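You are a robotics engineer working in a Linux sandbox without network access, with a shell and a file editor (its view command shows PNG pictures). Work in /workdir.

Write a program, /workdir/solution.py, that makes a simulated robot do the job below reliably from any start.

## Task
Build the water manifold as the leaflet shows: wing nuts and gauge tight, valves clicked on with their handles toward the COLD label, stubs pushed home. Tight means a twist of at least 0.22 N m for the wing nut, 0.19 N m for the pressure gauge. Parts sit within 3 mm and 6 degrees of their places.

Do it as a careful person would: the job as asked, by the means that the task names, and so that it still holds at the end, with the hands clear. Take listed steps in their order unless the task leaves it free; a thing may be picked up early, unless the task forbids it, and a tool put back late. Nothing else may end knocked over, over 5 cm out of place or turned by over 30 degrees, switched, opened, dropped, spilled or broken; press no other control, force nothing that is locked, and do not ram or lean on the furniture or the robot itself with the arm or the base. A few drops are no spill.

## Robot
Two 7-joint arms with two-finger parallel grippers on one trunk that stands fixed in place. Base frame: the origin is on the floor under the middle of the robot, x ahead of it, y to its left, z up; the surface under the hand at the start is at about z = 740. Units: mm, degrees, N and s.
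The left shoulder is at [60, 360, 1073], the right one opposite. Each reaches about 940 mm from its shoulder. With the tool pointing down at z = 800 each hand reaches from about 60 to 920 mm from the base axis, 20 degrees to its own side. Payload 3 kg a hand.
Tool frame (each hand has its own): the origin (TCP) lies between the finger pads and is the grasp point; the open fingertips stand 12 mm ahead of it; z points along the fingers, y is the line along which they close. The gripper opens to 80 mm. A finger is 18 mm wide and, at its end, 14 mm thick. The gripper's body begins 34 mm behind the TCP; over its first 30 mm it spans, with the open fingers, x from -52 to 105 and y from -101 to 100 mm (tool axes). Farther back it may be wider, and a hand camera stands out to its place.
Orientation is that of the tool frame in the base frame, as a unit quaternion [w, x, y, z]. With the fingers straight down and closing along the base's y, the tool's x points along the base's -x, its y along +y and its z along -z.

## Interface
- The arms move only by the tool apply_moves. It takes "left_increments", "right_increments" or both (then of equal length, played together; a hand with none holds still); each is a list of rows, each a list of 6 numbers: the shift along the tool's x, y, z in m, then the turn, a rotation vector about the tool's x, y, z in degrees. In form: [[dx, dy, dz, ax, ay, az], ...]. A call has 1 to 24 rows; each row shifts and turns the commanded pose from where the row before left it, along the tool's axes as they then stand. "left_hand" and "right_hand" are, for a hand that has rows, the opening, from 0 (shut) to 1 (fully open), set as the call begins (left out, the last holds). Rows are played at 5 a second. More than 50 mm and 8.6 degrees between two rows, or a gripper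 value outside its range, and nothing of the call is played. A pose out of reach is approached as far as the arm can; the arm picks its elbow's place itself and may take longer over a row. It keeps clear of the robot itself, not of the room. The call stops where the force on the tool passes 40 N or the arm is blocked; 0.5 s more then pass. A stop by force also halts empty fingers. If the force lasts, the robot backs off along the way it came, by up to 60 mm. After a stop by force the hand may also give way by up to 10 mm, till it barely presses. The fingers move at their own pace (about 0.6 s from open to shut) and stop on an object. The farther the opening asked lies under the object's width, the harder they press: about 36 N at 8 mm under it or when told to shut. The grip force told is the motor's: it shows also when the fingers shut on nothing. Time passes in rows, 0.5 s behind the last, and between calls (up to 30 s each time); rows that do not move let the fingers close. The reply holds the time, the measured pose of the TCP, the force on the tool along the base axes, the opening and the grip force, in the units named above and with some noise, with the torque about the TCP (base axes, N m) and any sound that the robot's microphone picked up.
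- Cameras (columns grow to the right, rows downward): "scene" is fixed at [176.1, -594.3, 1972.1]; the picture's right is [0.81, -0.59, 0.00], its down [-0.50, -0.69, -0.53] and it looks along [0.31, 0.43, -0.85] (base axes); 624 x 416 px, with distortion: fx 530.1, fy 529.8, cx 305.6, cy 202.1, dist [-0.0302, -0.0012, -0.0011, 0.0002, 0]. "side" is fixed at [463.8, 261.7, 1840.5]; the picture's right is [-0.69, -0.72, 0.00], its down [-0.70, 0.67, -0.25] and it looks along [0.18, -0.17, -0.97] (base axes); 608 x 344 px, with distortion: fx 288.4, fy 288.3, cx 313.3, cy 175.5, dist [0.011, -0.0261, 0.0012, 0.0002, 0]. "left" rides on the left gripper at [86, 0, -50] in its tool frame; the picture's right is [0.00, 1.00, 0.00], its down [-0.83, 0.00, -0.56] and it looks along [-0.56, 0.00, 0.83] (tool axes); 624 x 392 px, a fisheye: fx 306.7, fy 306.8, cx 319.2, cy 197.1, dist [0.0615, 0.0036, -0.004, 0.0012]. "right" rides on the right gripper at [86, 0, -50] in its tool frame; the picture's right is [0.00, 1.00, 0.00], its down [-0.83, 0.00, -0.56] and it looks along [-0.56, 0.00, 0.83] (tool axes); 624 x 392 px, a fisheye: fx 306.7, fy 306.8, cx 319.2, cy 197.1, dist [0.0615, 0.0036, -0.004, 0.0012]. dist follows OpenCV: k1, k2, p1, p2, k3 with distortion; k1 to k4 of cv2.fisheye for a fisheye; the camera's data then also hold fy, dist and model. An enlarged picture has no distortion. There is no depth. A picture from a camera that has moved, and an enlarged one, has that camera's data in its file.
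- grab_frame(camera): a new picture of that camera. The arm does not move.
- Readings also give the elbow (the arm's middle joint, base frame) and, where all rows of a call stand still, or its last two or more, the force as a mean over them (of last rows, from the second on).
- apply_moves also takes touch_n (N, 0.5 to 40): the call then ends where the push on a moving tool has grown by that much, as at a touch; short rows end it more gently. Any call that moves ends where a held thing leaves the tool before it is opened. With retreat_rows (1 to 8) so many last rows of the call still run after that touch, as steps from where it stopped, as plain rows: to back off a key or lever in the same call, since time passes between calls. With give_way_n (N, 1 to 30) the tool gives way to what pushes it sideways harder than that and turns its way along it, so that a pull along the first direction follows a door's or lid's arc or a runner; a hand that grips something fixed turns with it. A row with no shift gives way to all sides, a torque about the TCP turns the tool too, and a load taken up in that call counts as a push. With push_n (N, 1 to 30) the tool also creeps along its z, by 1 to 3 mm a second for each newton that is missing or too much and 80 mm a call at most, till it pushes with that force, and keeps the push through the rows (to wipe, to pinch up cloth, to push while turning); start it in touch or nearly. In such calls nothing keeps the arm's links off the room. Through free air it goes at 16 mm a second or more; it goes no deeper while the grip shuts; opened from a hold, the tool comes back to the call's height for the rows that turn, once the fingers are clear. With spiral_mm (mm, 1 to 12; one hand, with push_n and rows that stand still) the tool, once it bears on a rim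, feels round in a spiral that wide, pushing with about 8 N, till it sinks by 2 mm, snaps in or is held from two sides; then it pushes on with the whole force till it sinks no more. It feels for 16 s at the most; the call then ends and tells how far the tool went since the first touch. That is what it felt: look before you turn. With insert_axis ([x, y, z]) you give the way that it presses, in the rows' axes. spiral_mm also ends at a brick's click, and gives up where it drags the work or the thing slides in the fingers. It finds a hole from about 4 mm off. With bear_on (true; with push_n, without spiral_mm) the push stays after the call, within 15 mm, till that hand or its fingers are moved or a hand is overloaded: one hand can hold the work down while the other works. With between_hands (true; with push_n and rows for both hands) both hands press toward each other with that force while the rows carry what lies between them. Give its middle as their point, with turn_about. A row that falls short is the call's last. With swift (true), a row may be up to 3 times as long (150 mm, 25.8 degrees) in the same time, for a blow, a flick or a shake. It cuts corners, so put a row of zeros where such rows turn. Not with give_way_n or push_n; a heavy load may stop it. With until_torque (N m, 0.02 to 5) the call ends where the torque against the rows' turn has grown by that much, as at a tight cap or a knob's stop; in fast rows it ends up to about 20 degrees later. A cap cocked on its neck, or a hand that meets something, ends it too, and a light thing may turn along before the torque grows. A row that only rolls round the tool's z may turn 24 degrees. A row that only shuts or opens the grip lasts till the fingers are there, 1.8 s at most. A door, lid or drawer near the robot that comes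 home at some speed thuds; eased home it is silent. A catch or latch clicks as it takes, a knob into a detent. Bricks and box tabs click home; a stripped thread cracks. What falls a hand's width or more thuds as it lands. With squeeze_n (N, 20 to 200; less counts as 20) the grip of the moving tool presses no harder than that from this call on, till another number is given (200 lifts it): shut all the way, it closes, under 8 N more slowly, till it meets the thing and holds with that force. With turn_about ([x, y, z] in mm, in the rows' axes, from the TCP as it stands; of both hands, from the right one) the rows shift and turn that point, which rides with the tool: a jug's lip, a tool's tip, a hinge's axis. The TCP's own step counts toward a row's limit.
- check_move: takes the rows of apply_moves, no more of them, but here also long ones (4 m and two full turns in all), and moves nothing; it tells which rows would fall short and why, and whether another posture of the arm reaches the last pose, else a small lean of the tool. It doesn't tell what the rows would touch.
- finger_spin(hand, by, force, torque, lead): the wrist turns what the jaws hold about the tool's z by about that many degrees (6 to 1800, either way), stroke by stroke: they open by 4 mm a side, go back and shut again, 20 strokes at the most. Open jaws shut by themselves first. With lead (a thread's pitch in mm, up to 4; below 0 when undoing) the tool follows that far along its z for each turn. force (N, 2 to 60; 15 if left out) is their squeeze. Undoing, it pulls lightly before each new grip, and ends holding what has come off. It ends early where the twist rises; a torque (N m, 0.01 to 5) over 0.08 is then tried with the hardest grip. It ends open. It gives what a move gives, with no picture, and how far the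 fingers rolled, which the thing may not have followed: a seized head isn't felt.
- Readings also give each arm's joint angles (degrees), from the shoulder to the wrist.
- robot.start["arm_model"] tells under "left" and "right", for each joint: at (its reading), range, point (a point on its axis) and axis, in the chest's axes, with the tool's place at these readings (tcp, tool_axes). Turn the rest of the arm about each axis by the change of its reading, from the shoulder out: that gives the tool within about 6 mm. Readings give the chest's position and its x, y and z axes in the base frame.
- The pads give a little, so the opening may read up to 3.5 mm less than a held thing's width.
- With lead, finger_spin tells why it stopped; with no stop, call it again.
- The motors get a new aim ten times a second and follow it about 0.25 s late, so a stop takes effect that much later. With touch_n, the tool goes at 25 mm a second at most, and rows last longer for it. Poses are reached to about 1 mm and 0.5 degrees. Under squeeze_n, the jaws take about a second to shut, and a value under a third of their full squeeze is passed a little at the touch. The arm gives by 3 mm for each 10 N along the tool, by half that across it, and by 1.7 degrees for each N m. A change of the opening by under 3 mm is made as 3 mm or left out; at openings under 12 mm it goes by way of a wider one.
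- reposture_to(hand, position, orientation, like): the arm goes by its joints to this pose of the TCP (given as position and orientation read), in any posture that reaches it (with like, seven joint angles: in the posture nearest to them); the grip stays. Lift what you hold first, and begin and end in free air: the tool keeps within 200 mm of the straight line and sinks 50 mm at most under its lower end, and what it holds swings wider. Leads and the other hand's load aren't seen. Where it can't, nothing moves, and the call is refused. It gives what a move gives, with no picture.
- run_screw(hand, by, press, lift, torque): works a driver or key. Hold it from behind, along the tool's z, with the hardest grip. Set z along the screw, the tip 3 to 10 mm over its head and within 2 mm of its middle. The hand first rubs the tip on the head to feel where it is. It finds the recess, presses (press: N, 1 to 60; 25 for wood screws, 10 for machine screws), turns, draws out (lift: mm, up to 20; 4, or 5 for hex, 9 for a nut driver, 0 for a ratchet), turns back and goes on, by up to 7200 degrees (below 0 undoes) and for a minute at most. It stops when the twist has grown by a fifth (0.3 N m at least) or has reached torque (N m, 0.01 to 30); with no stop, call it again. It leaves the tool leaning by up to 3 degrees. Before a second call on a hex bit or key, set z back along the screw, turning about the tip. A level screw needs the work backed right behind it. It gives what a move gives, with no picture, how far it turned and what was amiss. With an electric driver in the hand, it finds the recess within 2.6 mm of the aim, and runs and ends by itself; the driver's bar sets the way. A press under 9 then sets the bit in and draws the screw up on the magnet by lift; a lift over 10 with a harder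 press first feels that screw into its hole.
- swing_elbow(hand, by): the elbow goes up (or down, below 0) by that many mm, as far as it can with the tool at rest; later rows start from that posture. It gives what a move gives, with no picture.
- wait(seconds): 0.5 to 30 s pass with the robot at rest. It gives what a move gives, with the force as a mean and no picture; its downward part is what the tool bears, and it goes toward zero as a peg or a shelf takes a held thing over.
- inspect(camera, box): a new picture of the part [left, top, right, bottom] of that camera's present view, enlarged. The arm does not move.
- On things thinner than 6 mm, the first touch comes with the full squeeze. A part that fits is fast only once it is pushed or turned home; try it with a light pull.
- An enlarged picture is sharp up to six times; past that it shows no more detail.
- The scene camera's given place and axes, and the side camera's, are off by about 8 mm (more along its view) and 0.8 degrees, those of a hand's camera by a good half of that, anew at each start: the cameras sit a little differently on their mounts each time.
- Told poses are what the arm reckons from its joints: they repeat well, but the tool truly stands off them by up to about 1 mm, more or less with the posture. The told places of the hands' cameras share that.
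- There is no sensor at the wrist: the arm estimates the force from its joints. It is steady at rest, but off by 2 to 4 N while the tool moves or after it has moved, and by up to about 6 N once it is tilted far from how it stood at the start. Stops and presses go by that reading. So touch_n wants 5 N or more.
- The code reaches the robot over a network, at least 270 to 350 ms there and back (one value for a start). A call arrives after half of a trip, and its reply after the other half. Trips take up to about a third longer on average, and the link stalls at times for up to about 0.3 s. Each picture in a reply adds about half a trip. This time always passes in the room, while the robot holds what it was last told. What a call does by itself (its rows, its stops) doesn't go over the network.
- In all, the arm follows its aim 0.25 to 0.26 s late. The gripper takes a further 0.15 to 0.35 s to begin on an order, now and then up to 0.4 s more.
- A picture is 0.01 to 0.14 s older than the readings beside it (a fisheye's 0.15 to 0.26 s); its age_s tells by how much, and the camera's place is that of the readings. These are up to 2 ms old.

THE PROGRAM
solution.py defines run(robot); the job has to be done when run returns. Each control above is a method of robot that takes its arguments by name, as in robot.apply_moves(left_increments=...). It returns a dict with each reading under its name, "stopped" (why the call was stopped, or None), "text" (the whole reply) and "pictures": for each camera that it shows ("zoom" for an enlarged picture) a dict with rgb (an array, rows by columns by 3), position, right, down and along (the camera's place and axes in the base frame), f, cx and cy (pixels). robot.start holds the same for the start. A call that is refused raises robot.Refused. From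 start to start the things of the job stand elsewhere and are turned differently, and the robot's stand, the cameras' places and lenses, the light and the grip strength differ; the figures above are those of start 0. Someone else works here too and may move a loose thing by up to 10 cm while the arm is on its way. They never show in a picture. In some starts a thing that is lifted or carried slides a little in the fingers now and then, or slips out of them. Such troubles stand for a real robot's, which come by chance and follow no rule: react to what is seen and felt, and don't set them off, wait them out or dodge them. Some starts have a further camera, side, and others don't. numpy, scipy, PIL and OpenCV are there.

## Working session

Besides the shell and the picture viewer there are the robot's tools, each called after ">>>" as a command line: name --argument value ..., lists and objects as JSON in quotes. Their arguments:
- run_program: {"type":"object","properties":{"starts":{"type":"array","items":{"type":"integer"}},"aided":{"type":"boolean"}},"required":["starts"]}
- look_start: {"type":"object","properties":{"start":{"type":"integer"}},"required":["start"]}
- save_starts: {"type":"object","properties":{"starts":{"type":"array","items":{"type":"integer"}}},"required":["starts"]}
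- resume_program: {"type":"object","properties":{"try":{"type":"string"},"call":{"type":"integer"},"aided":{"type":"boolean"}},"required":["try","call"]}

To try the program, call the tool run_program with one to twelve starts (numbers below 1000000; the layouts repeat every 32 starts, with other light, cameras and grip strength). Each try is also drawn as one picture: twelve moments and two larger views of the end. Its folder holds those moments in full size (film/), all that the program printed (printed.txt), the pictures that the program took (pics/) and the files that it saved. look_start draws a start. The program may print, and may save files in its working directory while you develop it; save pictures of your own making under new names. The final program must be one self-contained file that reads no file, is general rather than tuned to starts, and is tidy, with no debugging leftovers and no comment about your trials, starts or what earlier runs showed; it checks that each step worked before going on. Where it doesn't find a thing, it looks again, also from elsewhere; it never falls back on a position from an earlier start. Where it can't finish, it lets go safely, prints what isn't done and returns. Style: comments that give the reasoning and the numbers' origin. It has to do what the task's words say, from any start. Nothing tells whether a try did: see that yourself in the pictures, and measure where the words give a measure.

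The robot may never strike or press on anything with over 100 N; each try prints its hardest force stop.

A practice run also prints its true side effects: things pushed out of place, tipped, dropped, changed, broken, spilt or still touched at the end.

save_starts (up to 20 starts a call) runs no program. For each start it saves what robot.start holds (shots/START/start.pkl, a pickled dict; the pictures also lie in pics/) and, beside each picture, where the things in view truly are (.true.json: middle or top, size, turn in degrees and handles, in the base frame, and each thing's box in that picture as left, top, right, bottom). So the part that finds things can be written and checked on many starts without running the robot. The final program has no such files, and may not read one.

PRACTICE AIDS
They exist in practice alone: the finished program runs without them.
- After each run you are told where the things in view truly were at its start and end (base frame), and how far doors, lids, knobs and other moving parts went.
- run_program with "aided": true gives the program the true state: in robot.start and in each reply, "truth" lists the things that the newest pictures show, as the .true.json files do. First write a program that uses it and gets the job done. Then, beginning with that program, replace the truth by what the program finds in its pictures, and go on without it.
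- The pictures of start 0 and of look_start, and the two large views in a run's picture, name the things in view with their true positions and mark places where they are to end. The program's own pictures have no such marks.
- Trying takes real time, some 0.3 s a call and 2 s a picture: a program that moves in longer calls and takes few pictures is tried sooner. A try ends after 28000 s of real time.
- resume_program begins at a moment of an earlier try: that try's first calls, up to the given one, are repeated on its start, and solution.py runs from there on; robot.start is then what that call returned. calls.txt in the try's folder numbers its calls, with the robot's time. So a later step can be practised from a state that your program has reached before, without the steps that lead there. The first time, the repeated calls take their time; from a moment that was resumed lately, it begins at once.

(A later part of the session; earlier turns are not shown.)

```bash
cd /workdir; cat > tools/mont.py <<'E'
import sys,pickle,cv2,numpy as np
# top-down orthophoto of the table from the scene camera
def proj(c,P):
    d=P-np.array(c['position'])
    x=d@np.array(c['right']);y=d@np.array(c['down']);z=d@np.array(c['along'])
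    a=x/z;b=y/z
    k=c.get('dist',[0]*5)
    if c.get('model')=='fisheye':
        r=np.hypot(x,y);th=np.arctan2(r,z)
        thd=th*(1+k[0]*th**2+k[1]*th**4+k[2]*th**6+k[3]*th**8)
        a=x/np.maximum(r,1e-9)*thd;b=y/np.maximum(r,1e-9)*thd
    elif c.get('model')=='radial':
        r2=a*a+b*b;s=1+k[0]*r2+k[1]*r2*r2+k[4]*r2**3
        a,b=a*s+2*k[2]*a*b+k[3]*(r2+2*a*a),b*s+k[2]*(r2+2*b*b)+2*k[3]*a*b
    return np.stack([c['f']*a+c['cx'],c.get('fy',c['f'])*b+c['cy']],-1)
def ortho(c,x0,x1,y0,y1,z,res):
    xs=np.arange(x1,x0,-res);ys=np.arange(y1,y0,-res)
    X,Y=np.meshgrid(xs,ys,indexing='ij')
    uv=proj(c,np.stack([X,Y,np.full_like(X,z)],-1).astype(float)).astype(np.float32)
    return cv2.remap(c['rgb'],uv[...,0],uv[...,1],cv2.INTER_CUBIC)
if __name__=='__main__':
    ims=[]
    for s in map(int,sys.argv[2:]):
        d=pickle.load(open(f'shots/{s}/start.pkl','rb'))
        im=d['pictures']['scene']['rgb']
        im=cv2.resize(im,(624,416)).copy()
        cv2.putText(im,str(s),(5,25),0,0.9,(255,255,0),2)
        ims.append(im)
    while len(ims)%3: ims.append(ims[0]*0)
    M=np.vstack([np.hstack(ims[i:i+3]) for i in range(0,len(ims),3)])
    cv2.imwrite(sys.argv[1],M[...,::-1])
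E
python3 tools/mont.py v/m1.png 2 3 4 5 6 7 8 9 10; python3 tools/mont.py v/m2.png 11 12 13 14 15 16 17 18 19
python3 - <<'E'
import json,glob,pickle
for s in range(32):
    seen={}
    for f in glob.glob(f'/workdir/shots/{s}/pics/*.true.json'):
        for t in json.load(open(f))['things']:
            seen[(t['name'],tuple(t['centre']))]=t
    d=pickle.load(open(f'/workdir/shots/{s}/start.pkl','rb'))
    def g(n): return [(int(t['centre'][0]),int(t['centre'][1]),int(t['yaw'])) for k,t in seen.items() if k[0]==n]
    import collections
    print(s,len(d['pictures']),'B',g('manifold backboard'),'C',g('cold manifold'),'H',g('hot manifold'),'N',[(t['centre'],t['tilt']) for k,t in seen.items() if k[0]=='wing nut'],'V',[(t['tilt'],int(t['centre'][2])) for k,t in seen.items() if k[0]=='shutoff valve'],set(k[0] for k in seen)-{'manifold backboard','cold manifold','hot manifold','wing nut','shutoff valve','pipe stub','clamp strap'})
E
```

```text
0 4 B [(674, 66, -88)] C [(543, 60, -89)] H [(826, 18, -90)] N [([516.0, -286.0, 749.0], 90)] V [(106, 756), (92, 760), (91, 761), (92, 751), (92, 751)] set()
1 4 B [(579, -61, -92)] C [(733, -40, -85)] H [(793, -30, -88)] N [([527.0, -283.0, 749.0], 90)] V [(92, 751), (92, 751), (92, 751), (101, 754), (92, 751)] set()
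2 4 B [(593, 153, -93)] C [(725, 210, -91)] H [(841, 167, -86)] N [([570.0, -125.0, 749.0], 90)] V [(92, 751), (92, 751), (92, 751), (92, 751), (91, 761)] set()
3 4 B [(476, -1, -178)] C [(693, 78, -92)] H [(780, 14, -100)] N [([604.0, -196.0, 749.0], 90)] V [(74, 756), (92, 751), (92, 751), (92, 751), (92, 761)] set()
4 4 B [(600, 150, -90)] C [(789, 344, 93)] H [(839, -49, -85)] N [([769.0, -74.0, 749.0], 90)] V [(92, 751), (92, 751), (92, 751), (92, 751), (91, 753)] set()
5 4 B [(616, -44, -91)] C [(751, -59, -90)] H [(799, 101, -89)] N [([591.0, -508.0, 749.0], 90)] V [(92, 751), (92, 751), (92, 751), (92, 751), (92, 751)] set()
6 4 B [(646, -16, -95)] C [(795, 4, -89)] H [(866, -96, -98)] N [([595.0, -237.0, 749.0], 90)] V [(78, 757), (92, 751), (92, 758), (92, 751), (92, 751)] set()
7 4 B [(485, 90, -169)] C [(733, 110, -90)] H [(810, 104, -87)] N [([571.0, -63.0, 749.0], 90)] V [(92, 751), (91, 753), (91, 753), (91, 751), (92, 751)] set()
8 4 B [(409, 0, 90)] C [(728, 11, -84)] H [(806, 51, -92)] N [([899.0, -117.0, 749.0], 90)] V [(103, 756), (92, 751), (77, 755), (75, 757), (92, 751)] set()
9 4 B [(446, 69, -144)] C [(713, 47, 106)] H [(814, -51, -91)] N [([497.0, -397.0, 749.0], 90)] V [(92, 751), (92, 757), (92, 751), (92, 751), (101, 755)] set()
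10 4 B [(600, 0, -90)] C [(747, -12, -91)] H [(829, 5, -100)] N [([391.0, -317.0, 749.0], 90)] V [(91, 753), (92, 761), (92, 751), (92, 751), (92, 751)] set()
11 4 B [(483, -98, 154)] C [(732, -112, -93)] H [(803, -84, -96)] N [([686.0, -577.0, 749.0], 90)] V [(92, 751), (102, 757), (92, 751), (92, 751), (92, 761)] set()
12 4 B [(661, 11, -93)] C [(789, 5, -91)] H [(851, 10, -92)] N [([548.0, -330.0, 749.0], 90)] V [(92, 751), (92, 751), (92, 751), (92, 761), (92, 751)] set()
13 4 B [(488, -7, -175)] C [(740, 0, -103)] H [(833, -41, 92)] N [([570.0, -328.0, 749.0], 90)] V [(92, 751), (92, 761), (92, 751), (92, 751), (92, 751)] set()
14 4 B [(511, -9, 176)] C [(756, -26, -92)] H [(821, -28, -92)] N [([600.0, -201.0, 749.0], 90)] V [(92, 751), (92, 751), (92, 761), (92, 751), (91, 751)] set()
15 4 B [(660, 28, -91)] C [(797, 134, -95)] H [(878, 149, 82)] N [([846.0, -248.0, 749.0], 90)] V [(92, 751), (92, 761), (92, 751), (92, 751), (92, 751)] set()
16 4 B [(597, -22, -92)] C [(740, -28, -87)] H [(815, -48, -93)] N [([400.0, -100.0, 749.0], 90)] V [(92, 751), (92, 751), (92, 751), (92, 751), (92, 751)] set()
17 4 B [(536, 4, 93)] C [(702, -23, -81)] H [(780, 16, -91)] N [([783.0, -176.0, 749.0], 90)] V [(92, 751), (92, 751), (92, 751), (92, 751), (92, 751)] set()
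18 4 B [(582, -63, -98)] C [(793, -21, -87)] H [(857, -9, -93)] N [([672.0, -455.0, 749.0], 90)] V [(91, 763), (92, 751), (92, 751), (91, 753), (92, 751)] set()
19 4 B [(658, -3, -87)] C [(785, 18, -90)] H [(864, -35, -97)] N [([550.0, -324.0, 749.0], 90)] V [(92, 751), (92, 751), (103, 757), (92, 751), (91, 763)] set()
20 4 B [(490, -24, -33)] C [(728, 16, -89)] H [(838, 93, -96)] N [([884.0, -448.0, 749.0], 90)] V [(91, 753), (92, 751), (93, 763), (92, 751), (92, 751)] set()
21 4 B [(541, -72, 4)] C [(791, -70, -82)] H [(889, -37, -85)] N [([904.0, -259.0, 749.0], 90)] V [(76, 756), (92, 751), (90, 757), (92, 761), (92, 751)] set()
22 4 B [(600, 100, -90)] C [(744, 159, -91)] H [(823, 8, 98)] N [([453.0, -185.0, 749.0], 90)] V [(92, 751), (92, 761), (92, 751), (92, 751), (92, 761)] set()
23 4 B [(514, -123, -152)] C [(779, -132, -86)] H [(878, 38, 83)] N [([827.0, -418.0, 749.0], 90)] V [(92, 751), (92, 751), (91, 751), (92, 751), (90, 760)] set()
24 4 B [(600, 50, -90)] C [(726, 73, -92)] H [(824, 204, -95)] N [([841.0, -355.0, 749.0], 90)] V [(91, 763), (92, 751), (92, 751), (92, 751), (75, 756)] set()
25 4 B [(659, -2, -88)] C [(785, 18, -90)] H [(866, 125, 79)] N [([463.0, -59.0, 749.0], 90)] V [(92, 751), (91, 752), (91, 752), (91, 763), (92, 751)] set()
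26 4 B [(577, 41, -173)] C [(801, 16, -90)] H [(875, -83, -82)] N [([745.0, -142.0, 749.0], 90)] V [(92, 751), (92, 751), (92, 751), (91, 753), (92, 751)] set()
27 4 B [(534, -131, -86)] C [(743, -41, -92)] H [(825, 21, 79)] N [([380.0, -247.0, 749.0], 90)] V [(92, 751), (92, 751), (92, 751), (78, 755), (92, 751)] set()
28 4 B [(467, -25, -26)] C [(733, -3, -91)] H [(827, -3, -96)] N [([579.0, -437.0, 749.0], 90)] V [(92, 751), (92, 751), (103, 756), (92, 751), (92, 751)] set()
29 4 B [(651, -85, -89)] C [(783, -87, -88)] H [(861, -68, -101)] N [([649.0, -617.0, 749.0], 90)] V [(92, 751), (92, 751), (92, 760), (92, 751), (92, 751)] set()
30 4 B [(529, -127, -1)] C [(756, -27, -91)] H [(869, -236, -91)] N [([547.0, -515.0, 749.0], 90)] V [(95, 761), (92, 751), (92, 751), (92, 751), (92, 751)] set()
31 4 B [(507, 34, 161)] C [(733, 62, 88)] H [(817, 66, 97)] N [([523.0, -203.0, 749.0], 90)] V [(91, 761), (92, 751), (92, 751), (101, 756), (73, 757)] set()
```

View /workdir/v/m1.png

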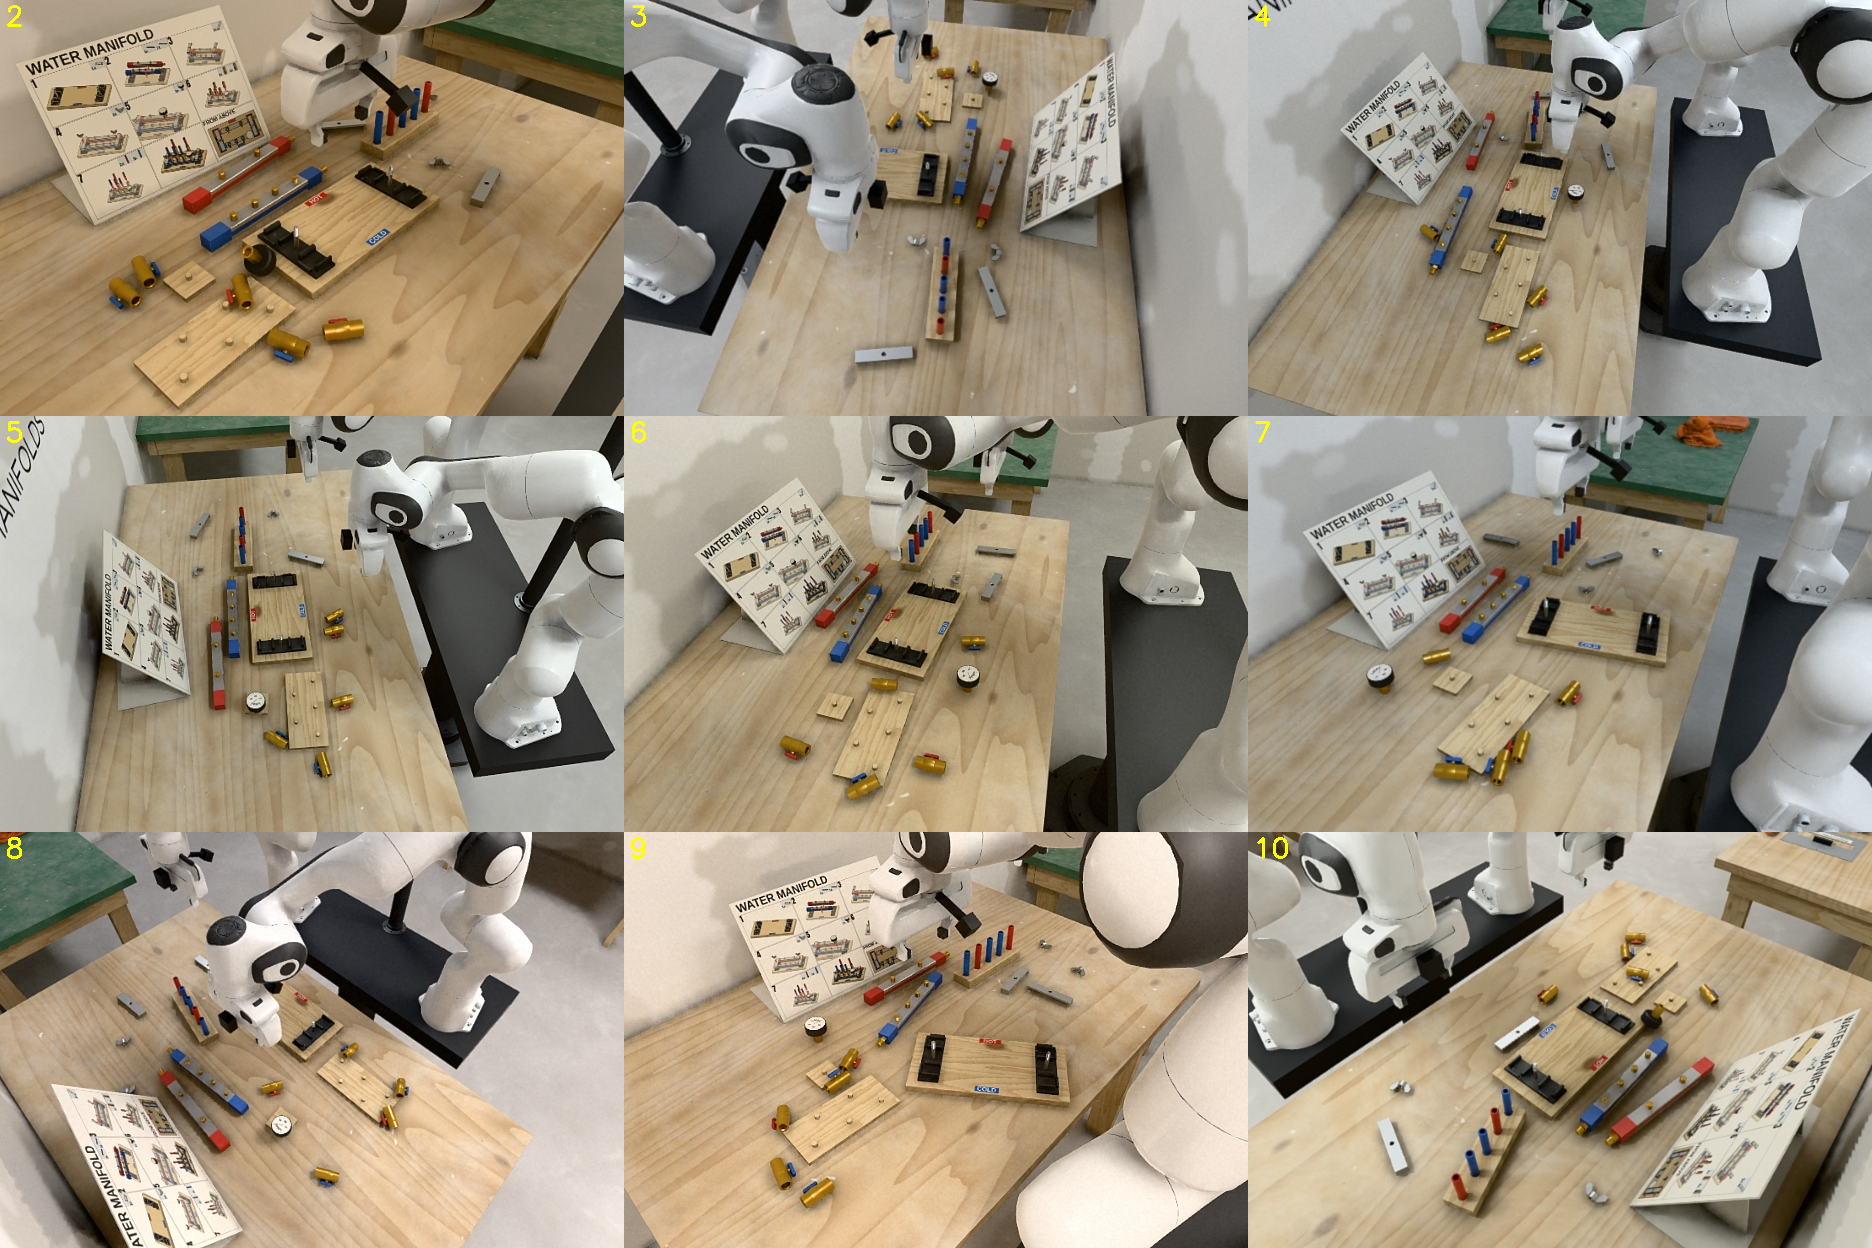

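```bash
cd /workdir; cat > solution.py <<'E'
import numpy as np, cv2
def run(robot):
    boxes=[[20,0,300,230],[25,60,115,125],[100,45,180,110],[165,25,250,90],[55,110,140,175],[120,90,200,150],[185,65,265,125],[80,160,165,220],[145,130,225,190],[200,105,280,170],[100,230,380,400],[340,70,520,220]]
    for i,b in enumerate(boxes):
        r=robot.inspect(camera='scene',box=b)
        p=r['pictures']['zoom']
        print(b,{k:(v if k!='rgb' else v.shape) for k,v in p.items()})
    print(r['text'])
E
```

```text
(no output)
```

>>> run_program --starts '[2]'

```text
start 2: the program ran to its end; ended at 6 s after 12 calls; force stops 0; side effects: none; picture: runs/004_start2/film.png
truly, at the start (base frame, mm): manifold backboard middle [593.0, 153.0, 775.0], turned -93.0 degrees; cold manifold middle [725.0, 210.0, 761.0], turned -91.0 degrees; pipe stub middle [695.0, -78.0, 793.0], turned -90.0 degrees; pipe stub middle [695.0, -170.0, 793.0], turned -90.0 degrees; pipe stub middle [695.0, -216.0, 793.0], turned -90.0 degrees; hot manifold middle [841.0, 167.0, 761.0], turned -86.0 degrees; pipe stub middle [695.0, -124.0, 793.0], turned -90.0 degrees; pipe stub middle [695.0, -262.0, 793.0], turned -90.0 degrees; clamp strap middle [817.0, -100.0, 748.0], turned -38.0 degrees; clamp strap middle [457.0, -113.0, 748.0], turned 11.0 degrees; shutoff valve middle [750.0, 466.0, 751.0], turned -112.0 degrees; shutoff valve middle [481.0, 420.0, 751.0], turned 100.0 degrees; shutoff valve middle [735.0, 521.0, 751.0], turned 86.0 degrees; shutoff valve middle [445.0, 344.0, 751.0], turned -42.0 degrees; shutoff valve middle [597.0, 403.0, 761.0], turned 55.0 degrees; wing nut middle [570.0, -125.0, 749.0], turned -140.0 degrees
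truly, at the end (base frame, mm): manifold backboard middle [593.0, 153.0, 775.0], turned -93.0 degrees; cold manifold middle [725.0, 210.0, 761.0], turned -91.0 degrees; pipe stub middle [695.0, -78.0, 793.0], turned -90.0 degrees; pipe stub middle [695.0, -170.0, 793.0], turned -90.0 degrees; pipe stub middle [695.0, -216.0, 793.0], turned -90.0 degrees; hot manifold middle [841.0, 167.0, 761.0], turned -86.0 degrees; pipe stub middle [695.0, -124.0, 793.0], turned -90.0 degrees; pipe stub middle [695.0, -262.0, 793.0], turned -90.0 degrees; clamp strap middle [817.0, -100.0, 748.0], turned -38.0 degrees; clamp strap middle [457.0, -113.0, 748.0], turned 11.0 degrees; shutoff valve middle [750.0, 466.0, 751.0], turned -112.0 degrees; shutoff valve middle [481.0, 420.0, 751.0], turned 100.0 degrees; shutoff valve middle [735.0, 521.0, 751.0], turned 86.0 degrees; shutoff valve middle [445.0, 344.0, 751.0], turned -42.0 degrees; shutoff valve middle [597.0, 403.0, 761.0], turned 55.0 degrees; wing nut middle [570.0, -125.0, 749.0], turned -140.0 degrees
,  753.3, 1377.7]), 'right': array([-0.7444, -0.6677,  0.    ]), 'down': array([-0.4082,  0.4551, -0.7913]), 'along': array([ 0.5284, -0.5891, -0.6114]), 'f': 3439.6, 'cx': 932.7, 'cy': 1121.5, 'age_s': 0.111, 'rgb': (414, 624, 3)}
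[55, 110, 140, 175] {'position': array([ 138.3,  753.3, 1377.7]), 'right': array([-0.7444, -0.6677,  0.    ]), 'down': array([-0.4082,  0.4551, -0.7913]), 'along': array([ 0.5284, -0.5891, -0.6114]), 'f': 3448.5, 'cx': 1634.2, 'cy': 585.5, 'age_s': 0.051, 'rgb': (414, 624, 3)}
[120, 90, 200, 150] {'position': array([ 138.3,  753.3, 1377.7]), 'right': array([-0.7444, -0.6677,  0.    ]), 'down': array([-0.4082,  0.4551, -0.7913]), 'along': array([ 0.5284, -0.5891, -0.6114]), 'f': 3743.4, 'cx': 1314.4, 'cy': 771.9, 'age_s': 0.084, 'rgb': (414, 624, 3)}
[185, 65, 265, 125] {'position': array([ 138.3,  753.3, 1377.7]), 'right': array([-0.7444, -0.6677,  0.    ]), 'down': array([-0.4082,  0.4551, -0.7913]), 'along': array([ 0.5284, -0.5891, -0.6114]), 'f': 3743.4, 'cx': 866.3, 'cy': 943.1, 'age_s': 0.097, 'rgb': (414, 624, 3)}
[80, 160, 165, 220] {'position': array([ 138.3,  753.3, 1377.7]), 'right': array([-0.7444, -0.6677,  0.    ]), 'down': array([-0.4082,  0.4551, -0.7913]), 'along': array([ 0.5284, -0.5891, -0.6114]), 'f': 3743.4, 'cx': 1573.3, 'cy': 289.5, 'age_s': 0.064, 'rgb': (414, 624, 3)}
[145, 130, 225, 190] {'position': array([ 138.3,  753.3, 1377.7]), 'right': array([-0.7444, -0.6677,  0.    ]), 'down': array([-0.4082,  0.4551, -0.7913]), 'along': array([ 0.5284, -0.5891, -0.6114]), 'f': 3754.0, 'cx': 1143.5, 'cy': 497.0, 'age_s': 0.067, 'rgb': (414, 624, 3)}
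[200, 105, 280, 170] {'position': array([ 138.3,  753.3, 1377.7]), 'right': array([-0.7444, -0.6677,  0.    ]), 'down': array([-0.4082,  0.4551, -0.7913]), 'along': array([ 0.5284, -0.5891, -0.6114]), 'f': 3466.4, 'cx': 729.3, 'cy': 618.0, 'age_s': 0.06, 'rgb': (414, 624, 3)}
[100, 230, 380, 400] {'position': array([ 138.3,  753.3, 1377.7]), 'right': array([-0.7444, -0.6677,  0.    ]), 'down': array([-0.4082,  0.4551, -0.7913]), 'along': array([ 0.5284, -0.5891, -0.6114]), 'f': 1205.9, 'cx': 458.6, 'cy': -45.1, 'age_s': 0.063, 'rgb': (414, 624, 3)}
[340, 70, 520, 220] {'position': array([ 138.3,  753.3, 1377.7]), 'right': array([-0.7444, -0.6677,  0.    ]), 'down': array([-0.4082,  0.4551, -0.7913]), 'along': array([ 0.5284, -0.5891, -0.6114]), 'f': 1496.2, 'cx': -30.9, 'cy': 364.1, 'age_s': 0.077, 'rgb': (414, 624, 3)}
2.74 times; it has an f, cx and cy of its own
```

```bash
cd /workdir; ls runs/004_start2 runs/004_start2/*/ | head -70; cat > tools/tile.py <<'E'
import sys,cv2,numpy as np
out,n=sys.argv[1],int(sys.argv[2]);fs=sys.argv[3:]
ims=[]
for f in fs:
    im=cv2.imread(f); 
    c=np.zeros((416,624,3),np.uint8); s=min(624/im.shape[1],416/im.shape[0]); 
    if s<0.999 or s>1.2: im=cv2.resize(im,(int(im.shape[1]*s),int(im.shape[0]*s)),interpolation=cv2.INTER_AREA if s<1 else cv2.INTER_CUBIC)
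    c[:im.shape[0],:im.shape[1]]=im
    cv2.putText(c,f.split('/')[-1][:-4],(3,14),0,0.5,(0,255,255),1)
    ims.append(c)
while len(ims)%n: ims.append(ims[0]*0)
cv2.imwrite(out,np.vstack([np.hstack(ims[i:i+n]) for i in range(0,len(ims),n)]))
E
python3 tools/tile.py v/a.png 3 $(ls runs/004_start2/pics/*zoom*.png | sed -n 2,10p)
```

```text
runs/004_start2:
calls.txt
film
film.png
pics
printed.txt
solution.py

runs/004_start2/film/:
00_0s.png
01_0s.png
02_0s.png
03_5s.png
04_5s.png
05_5s.png
06_5s.png
07_5s.png
08_5s.png
09_6s.png
10_6s.png
11_6s.png

runs/004_start2/pics/:
000_left.json
000_left.png
000_right.json
000_right.png
000_scene.json
000_scene.png
000_side.json
000_side.png
001_zoom.json
001_zoom.png
002_zoom.json
002_zoom.png
003_zoom.json
003_zoom.png
004_zoom.json
004_zoom.png
005_zoom.json
005_zoom.png
006_zoom.json
006_zoom.png
007_zoom.json
007_zoom.png
008_zoom.json
008_zoom.png
009_zoom.json
009_zoom.png
010_zoom.json
010_zoom.png
011_zoom.json
011_zoom.png
013_zoom.json
013_zoom.png
```

View /workdir/v/a.png

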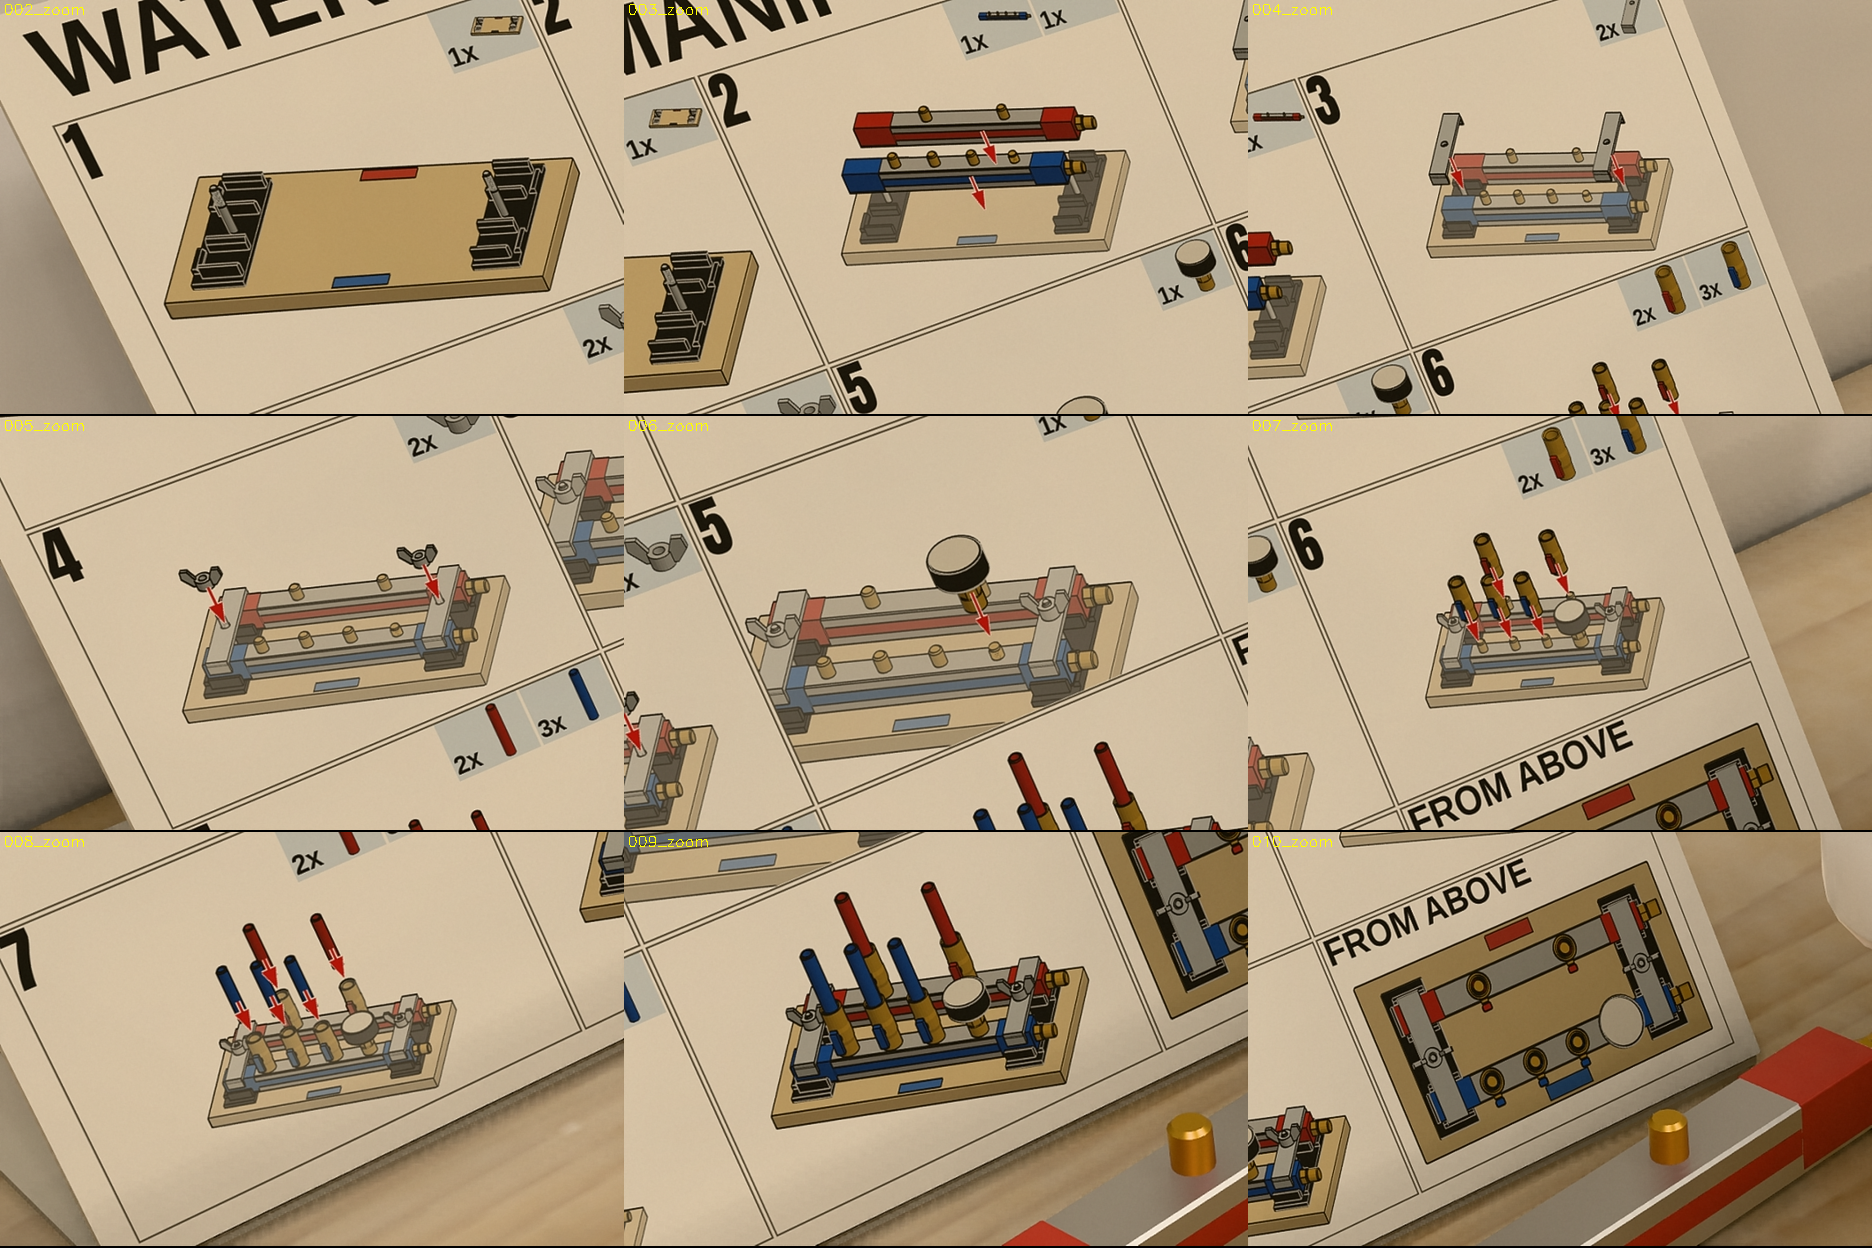

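```bash
cd /workdir; python3 tools/tile.py v/a.png 2 runs/004_start2/pics/011_zoom.png runs/004_start2/pics/013_zoom.png; cat runs/004_start2/calls.txt | head -5; python3 tools/tile.py v/b.png 2 runs/004_start2/film/11_6s.png
```

```text
1 0.2 s inspect
2 0.7 s inspect
3 1.3 s inspect
4 1.8 s inspect
5 2.3 s inspect
```

View /workdir/v/a.png

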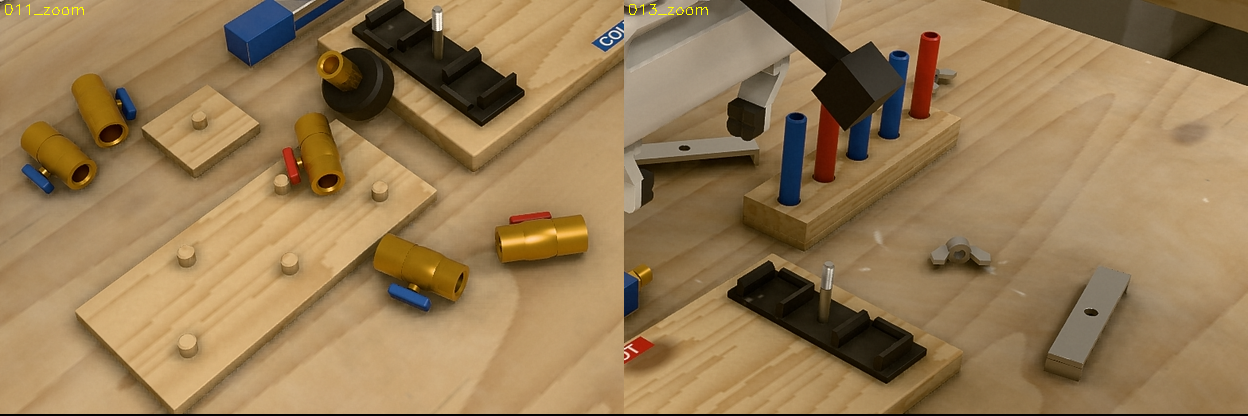

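View /workdir/runs/004_start2/film.png

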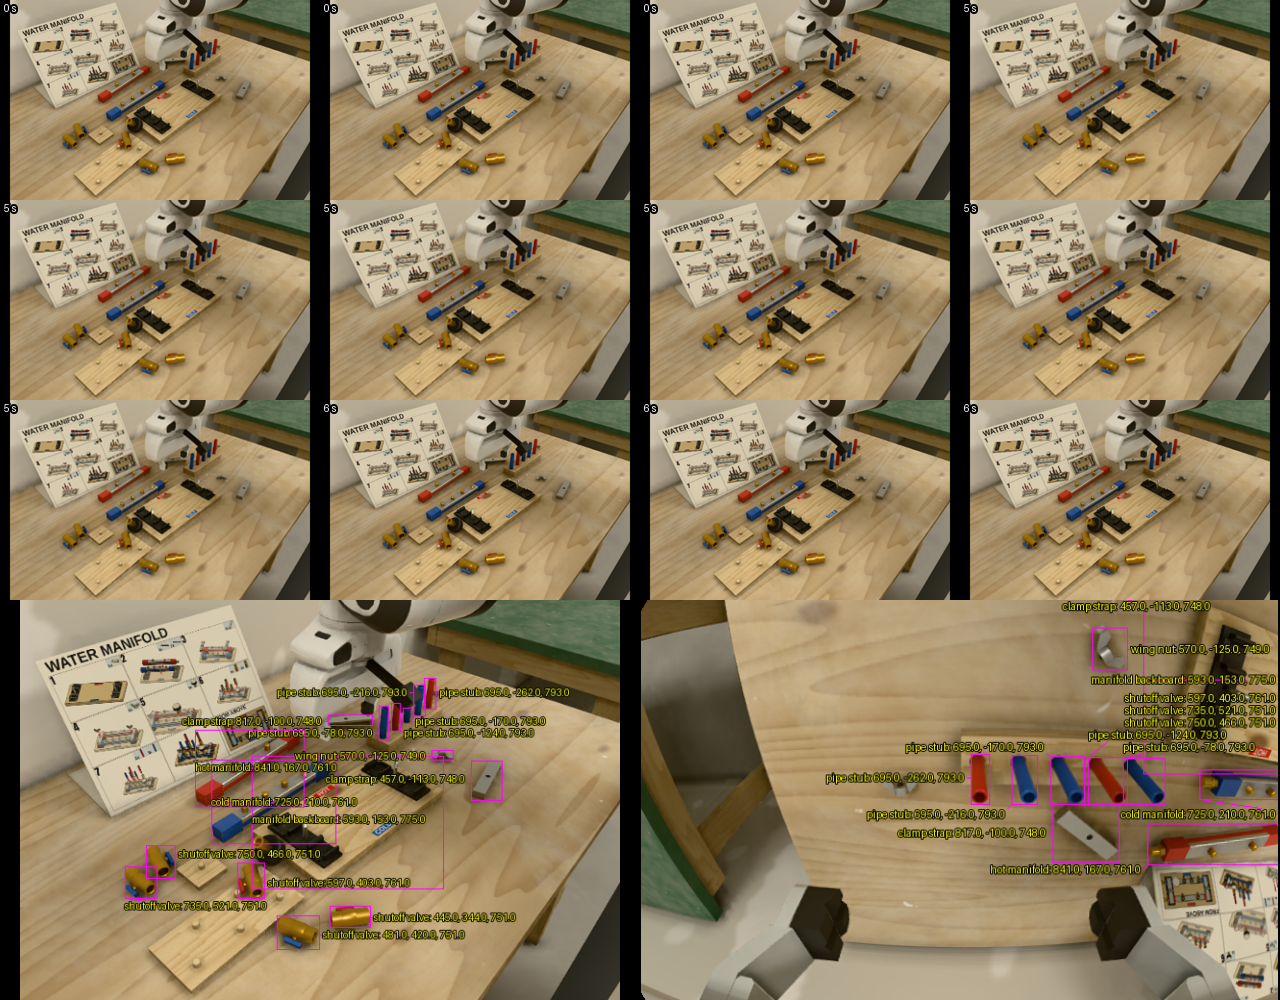

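```bash
cd /workdir; mkdir -p src; cat > src/x0.py <<'E'
import numpy as np, cv2, pickle, time
from scipy.spatial.transform import Rotation as Rot
np.set_printoptions(precision=2,suppress=True,linewidth=160)
def T_of(p,q):
    T=np.eye(4);T[:3,:3]=Rot.from_quat([q[1],q[2],q[3],q[0]]).as_matrix();T[:3,3]=p;return T
def quat(R):
    q=Rot.from_matrix(R).as_quat();return [q[3],q[0],q[1],q[2]]
def rz(a): return Rot.from_euler('z',a,degrees=True).as_matrix()
def ry(a): return Rot.from_euler('y',a,degrees=True).as_matrix()
def rx(a): return Rot.from_euler('x',a,degrees=True).as_matrix()
DOWN=np.diag([-1.,1,-1])
def pose(R,p):
    T=np.eye(4);T[:3,:3]=R;T[:3,3]=p;return T
class B:
    def __init__(s,robot): s.r=robot;s.last=robot.start;s.shots=[]
    def T(s,h): return T_of(s.last[h+'_position'],s.last[h+'_orientation'])
    def go(s,h,T,step=45,deg=8,**kw):
        A=s.T(h);d=T[:3,3]-A[:3,3];w=Rot.from_matrix(A[:3,:3].T@T[:3,:3]).as_rotvec()
        n=max(1,int(np.ceil(max(np.linalg.norm(d)/step,np.degrees(np.linalg.norm(w))/deg))))
        rows=[];R=A[:3,:3]
        for i in range(n):
            rows.append([*(R.T@d/n/1000),*np.degrees(w/n)]);R=R@Rot.from_rotvec(w/n).as_matrix()
        for i in range(0,n,24):
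            t=time.time();s.last=s.r.apply_moves(**{h+'_increments':[[float(v) for v in r] for r in rows[i:i+24]]},**kw)
        E=np.linalg.inv(T)@s.T(h)
        print('go',h,n,'err',E[:3,3],np.degrees(Rot.from_matrix(E[:3,:3]).as_rotvec()),s.last['stopped'],list(s.last.get('pictures',{})),'t',s.last['t'],'%.1f'%(time.time()-t),s.last[h+'_joint angles'])
    def view(s,h,target,yaw,dist,tilt=0):
        R=rz(yaw)@ry(tilt)@DOWN
        cam=np.array(target)-R@np.array([-.5635,0,.8261])*dist
        s.go(h,pose(R,cam-R@np.array([86,0,-50.])))
    def zoom(s,h,half,tag):
        r=s.r.inspect(camera=h,box=[319-half,197-int(half*.63),319+half,197+int(half*.63)])
        p=dict(r['pictures']['zoom']);p['tool']=s.T(h);p['tag']=tag;p['hand']=h;s.shots.append(p);return r
    def full(s,h,tag):
        r=s.r.grab_frame(camera=h)
        p=dict(r['pictures'][h]);p['tool']=s.T(h);p['tag']=tag;p['hand']=h;s.shots.append(p);return r
E
cat src/x0.py > solution.py; cat >> solution.py <<'E'
def run(robot):
    b=B(robot)
    b.go('right',pose(DOWN,[500,-400,1050]))
    print(b.last['text']); print(list(b.last))
    for yaw,tilt in [(0,34),(0,0),(60,0),(-60,0),(-110,0)]:
        b.view('left',[445,344,751],yaw,230,tilt); r=b.zoom('left',60,'valve')
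    print(r['text']); print(list(r))
    b.go('left',pose(DOWN,[500,300,1000]))
    for yaw,tilt in [(0,34),(0,0),(-80,0)]:
        b.view('left',[593,280,780],yaw,260,tilt); r=b.zoom('left',100,'cradle'); b.full('left','cradle')
    b.go('left',pose(DOWN,[500,300,1000]))
    b.view('left',[725,300,760],0,280,0); r=b.zoom('left',100,'man')
    b.view('left',[725,120,760],0,280,0); r=b.zoom('left',100,'man')
    b.go('left',pose(DOWN,[500,400,1050]))
    for yaw,tilt in [(0,34),(0,0),(60,0),(-50,0)]:
        b.view('right',[570,-125,749],yaw,260,tilt); r=b.zoom('right',52,'nut')
    r=robot.inspect(camera='right',box=[130,260,510,392])
    pickle.dump(b.shots,open('shots.pkl','wb'))
E
```

```text
(no output)
```

>>> run_program --starts '[2]'

```text
start 2: the program ran to its end; ended at 56 s after 36 calls; force stops 0; side effects: none; picture: runs/005_start2/film.png
truly, at the start (base frame, mm): manifold backboard middle [593.0, 153.0, 775.0], turned -93.0 degrees; cold manifold middle [725.0, 210.0, 761.0], turned -91.0 degrees; pipe stub middle [695.0, -78.0, 793.0], turned -90.0 degrees; pipe stub middle [695.0, -170.0, 793.0], turned -90.0 degrees; pipe stub middle [695.0, -216.0, 793.0], turned -90.0 degrees; hot manifold middle [841.0, 167.0, 761.0], turned -86.0 degrees; pipe stub middle [695.0, -124.0, 793.0], turned -90.0 degrees; pipe stub middle [695.0, -262.0, 793.0], turned -90.0 degrees; clamp strap middle [817.0, -100.0, 748.0], turned -38.0 degrees; clamp strap middle [457.0, -113.0, 748.0], turned 11.0 degrees; shutoff valve middle [750.0, 466.0, 751.0], turned -112.0 degrees; shutoff valve middle [481.0, 420.0, 751.0], turned 100.0 degrees; shutoff valve middle [735.0, 521.0, 751.0], turned 86.0 degrees; shutoff valve middle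 [445.0, 344.0, 751.0], turned -42.0 degrees; shutoff valve middle [597.0, 403.0, 761.0], turned 55.0 degrees; wing nut middle [570.0, -125.0, 749.0], turned -140.0 degrees
truly, at the end (base frame, mm): manifold backboard middle [593.0, 153.0, 775.0], turned -93.0 degrees; cold manifold middle [725.0, 210.0, 761.0], turned -91.0 degrees; pipe stub middle [695.0, -78.0, 793.0], turned -90.0 degrees; pipe stub middle [695.0, -170.0, 793.0], turned -90.0 degrees; pipe stub middle [695.0, -216.0, 793.0], turned -90.0 degrees; hot manifold middle [841.0, 167.0, 761.0], turned -86.0 degrees; pipe stub middle [695.0, -124.0, 793.0], turned -90.0 degrees; pipe stub middle [695.0, -262.0, 793.0], turned -90.0 degrees; clamp strap middle [817.0, -100.0, 748.0], turned -38.0 degrees; clamp strap middle [457.0, -113.0, 748.0], turned 11.0 degrees; shutoff valve middle [750.0, 466.0, 751.0], turned -112.0 degrees; shutoff valve middle [481.0, 420.0, 751.0], turned 100.0 degrees; shutoff valve middle [735.0, 521.0, 751.0], turned 86.0 degrees; shutoff valve middle [445.0, 344.0, 751.0], turned -42.0 degrees; shutoff valve middle [597.0, 403.0, 761.0], turned 55.0 degrees; wing nut middle [570.0, -125.0, 749.0], turned -140.0 degrees
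 1.0]]
['stopped', 'text', 't', 'left_position', 'left_orientation', 'left_wrist_force', 'left_ft_torque', 'left_opening', 'left_finger_force', 'left_joint angles', 'left_elbow', 'right_position', 'right_orientation', 'right_wrist_force', 'right_ft_torque', 'right_opening', 'right_finger_force', 'right_joint angles', 'right_elbow', "right joints allow a turn about the tool's z of", 'chest position', 'chest axes', 'pictures']
go left 5 err [ 0.42 -0.2  -0.02] [0.22 0.08 0.07] None [] t 3.4 2.4 [2.2, 15.2, -0.5, 125.3, 1.4, 73.6, 0.9]
go left 5 err [-0.   0.4 -0.3] [ 0.   -0.11  0.34] None [] t 5.6 2.4 [2.7, -14.4, -0.1, 166.7, -0.1, 27.6, 2.4]
go left 8 err [ 0.13 -0.65  0.3 ] [-0.23 -0.53 -0.51] None [] t 8.6 3.3 [-3.7, -10.1, 13.3, 161.9, 3.8, 28.1, 66.6]
go left 16 err [-0.07  0.19  0.3 ] [ 0.54 -0.44  0.41] None [] t 13.2 4.7 [6.2, -10.5, -10.7, 162.4, -3.0, 28.2, -62.0]
go left 7 err [ 0.86 -0.65  0.1 ] [ 0.12  0.23 -0.05] None [] t 16.0 2.8 [11.6, -5.0, -15.8, 156.0, -3.3, 28.8, -111.4]
5.12 times; it has an f, cx and cy of its own
['stopped', 'text', '5.12 times; it has an f, cx and cy of its own', 'pictures']
go left 14 err [ 0.2 -0.4 -0.4] [-0.11  0.11 -0.34] None [] t 20.2 4.5 [6.0, -12.2, 1.8, 143.6, 0.5, 48.8, 7.9]
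go left 5 err [ 0.74 -0.6  -1.49] [ 0.08 -0.54  0.14] None [] t 22.1 3.0 [5.3, 34.2, 1.6, 85.0, 3.0, 94.1, 6.2]
go left 5 err [-1.21 -0.1   0.89] [-0.11  0.46  0.34] None [] t 25.7 3.1 [7.4, -0.2, 2.2, 139.6, 0.0, 41.0, 9.3]
go left 10 err [ 0.07 -0.89 -0.01] [ 0.01 -0.16 -0.23] None [] t 30.3 4.3 [1.4, 5.7, 0.8, 131.8, 0.2, 42.4, -77.8]
go left 10 err [0.2 0.  0.6] [-0.11 -0.34 -0.11] None [] t 34.2 3.9 [2.2, -12.4, 5.6, 144.0, 1.4, 48.1, 6.8]
go left 4 err [ 0.32 -1.   -0.79] [-0.23  0.23  0.23] None [] t 35.8 2.2 [1.4, 17.2, 4.7, 115.9, -2.0, 47.3, 7.1]
go left 4 err [-0.38  0.8   0.31] [-0.23  0.11  0.  ] None [] t 38.0 2.1 [13.9, 24.2, 8.9, 105.5, -4.9, 50.8, 25.2]
go left 8 err [1.3 0.8 2.8] [ 0.57 -0.11  0.  ] None [] t 41.1 3.8 [-2.4, -16.8, -3.0, 140.6, -0.3, 56.2, -5.1]
go right 8 err [-0.04 -1.9  -1.05] [-0.14 -0.06  0.08] None [] t 44.3 3.5 [12.6, 39.0, 8.7, 82.7, 6.2, 90.5, 19.3]
go right 5 err [-0.01  0.3   0.29] [0.   0.   0.23] None [] t 47.4 3.3 [18.4, 7.3, 9.1, 135.6, -1.9, 37.3, 29.2]
go right 8 err [-1.05  0.19  0.19] [ 0.04  0.16 -0.26] None [] t 50.4 3.2 [9.8, 8.3, 11.1, 134.2, -2.6, 37.8, -37.5]
go right 14 err [-0.47 -0.92  0.49] [-0.05 -0.1   0.31] None [] t 54.5 4.2 [26.8, 12.9, 4.1, 127.4, -1.6, 39.8, 82.3]
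```

```bash
cd /workdir; head -24 runs/005_start2/printed.txt; ls runs/005_start2 runs/005_start2/pics | grep -v json | tr '\n' ' '; python3 tools/tile.py v/a.png 3 $(ls runs/005_start2/pics/*zoom*.png | sed -n '1,5p;9,10p;11,12p')
```

```text
go right 4 err [ 0.5 -0.5  0.6] [-0.11 -0.11 -0.23] None [] t 1.5 1.9 [-1.2, -17.0, -4.0, 140.4, -1.2, 56.4, -4.5]
t: 1.5
left_position: [553.7, 227.0, 996.3]
left_orientation: [0.0, 0.0, 1.0, 0.0]
left_wrist_force: [0.3, 2.8, -0.2]
left_ft_torque: [-0.42, -0.02, 0.0]
left_opening: 80.1
left_finger_force: 0.1
left_joint angles: [9.3, -0.9, 5.7, 131.4, 0.1, 49.5, 15.0]
left_elbow: [135.0, 339.2, 1389.9]
right_position: [499.5, -400.5, 1049.4]
right_orientation: [0.001, -0.002, 1.0, 0.001]
right_wrist_force: [0.7, -0.5, 1.1]
right_ft_torque: [0.26, 0.07, 0.16]
right_opening: 80.1
right_finger_force: 0.1
right_joint angles: [-1.2, -17.0, -4.0, 140.4, -1.2, 56.4, -4.5]
right_elbow: [46.0, -365.2, 1399.0]
right joints allow a turn about the tool's z of: [130.0, -250.0]
chest position: [0.3, 0.1, 1073.0]
chest axes: [[1.0, -0.0001, -0.0003], [0.0001, 1.0, -0.0002], [0.0003, 0.0002, 1.0]]
['stopped', 'text', 't', 'left_position', 'left_orientation', 'left_wrist_force', 'left_ft_torque', 'left_opening', 'left_finger_force', 'left_joint angles', 'left_elbow', 'right_position', 'right_orientation', 'right_wrist_force', 'right_ft_torque', 'right_opening', 'right_finger_force', 'right_joint angles', 'right_elbow', "right joints allow a turn about the tool's z of", 'chest position', 'chest axes', 'pictures']
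go left 5 err [ 0.42 -0.2  -0.02] [0.22 0.08 0.07] None [] t 3.4 2.4 [2.2, 15.2, -0.5, 125.3, 1.4, 73.6, 0.9]
go left 5 err [-0.   0.4 -0.3] [ 0.   -0.11  0.34] None [] t 5.6 2.4 [2.7, -14.4, -0.1, 166.7, -0.1, 27.6, 2.4]
runs/005_start2: calls.txt film film.png pics printed.txt shots.pkl solution.py  runs/005_start2/pics: 000_left.png 000_right.png 000_scene.png 000_side.png 003_zoom.png 006_zoom.png 008_zoom.png 011_zoom.png 013_zoom.png 017_zoom.png 018_left.png 021_zoom.png 022_left.png 024_zoom.png 025_left.png 029_zoom.png 032_zoom.png 036_zoom.png 038_zoom.png 041_zoom.png 043_zoom.png 044_zoom.png 
```

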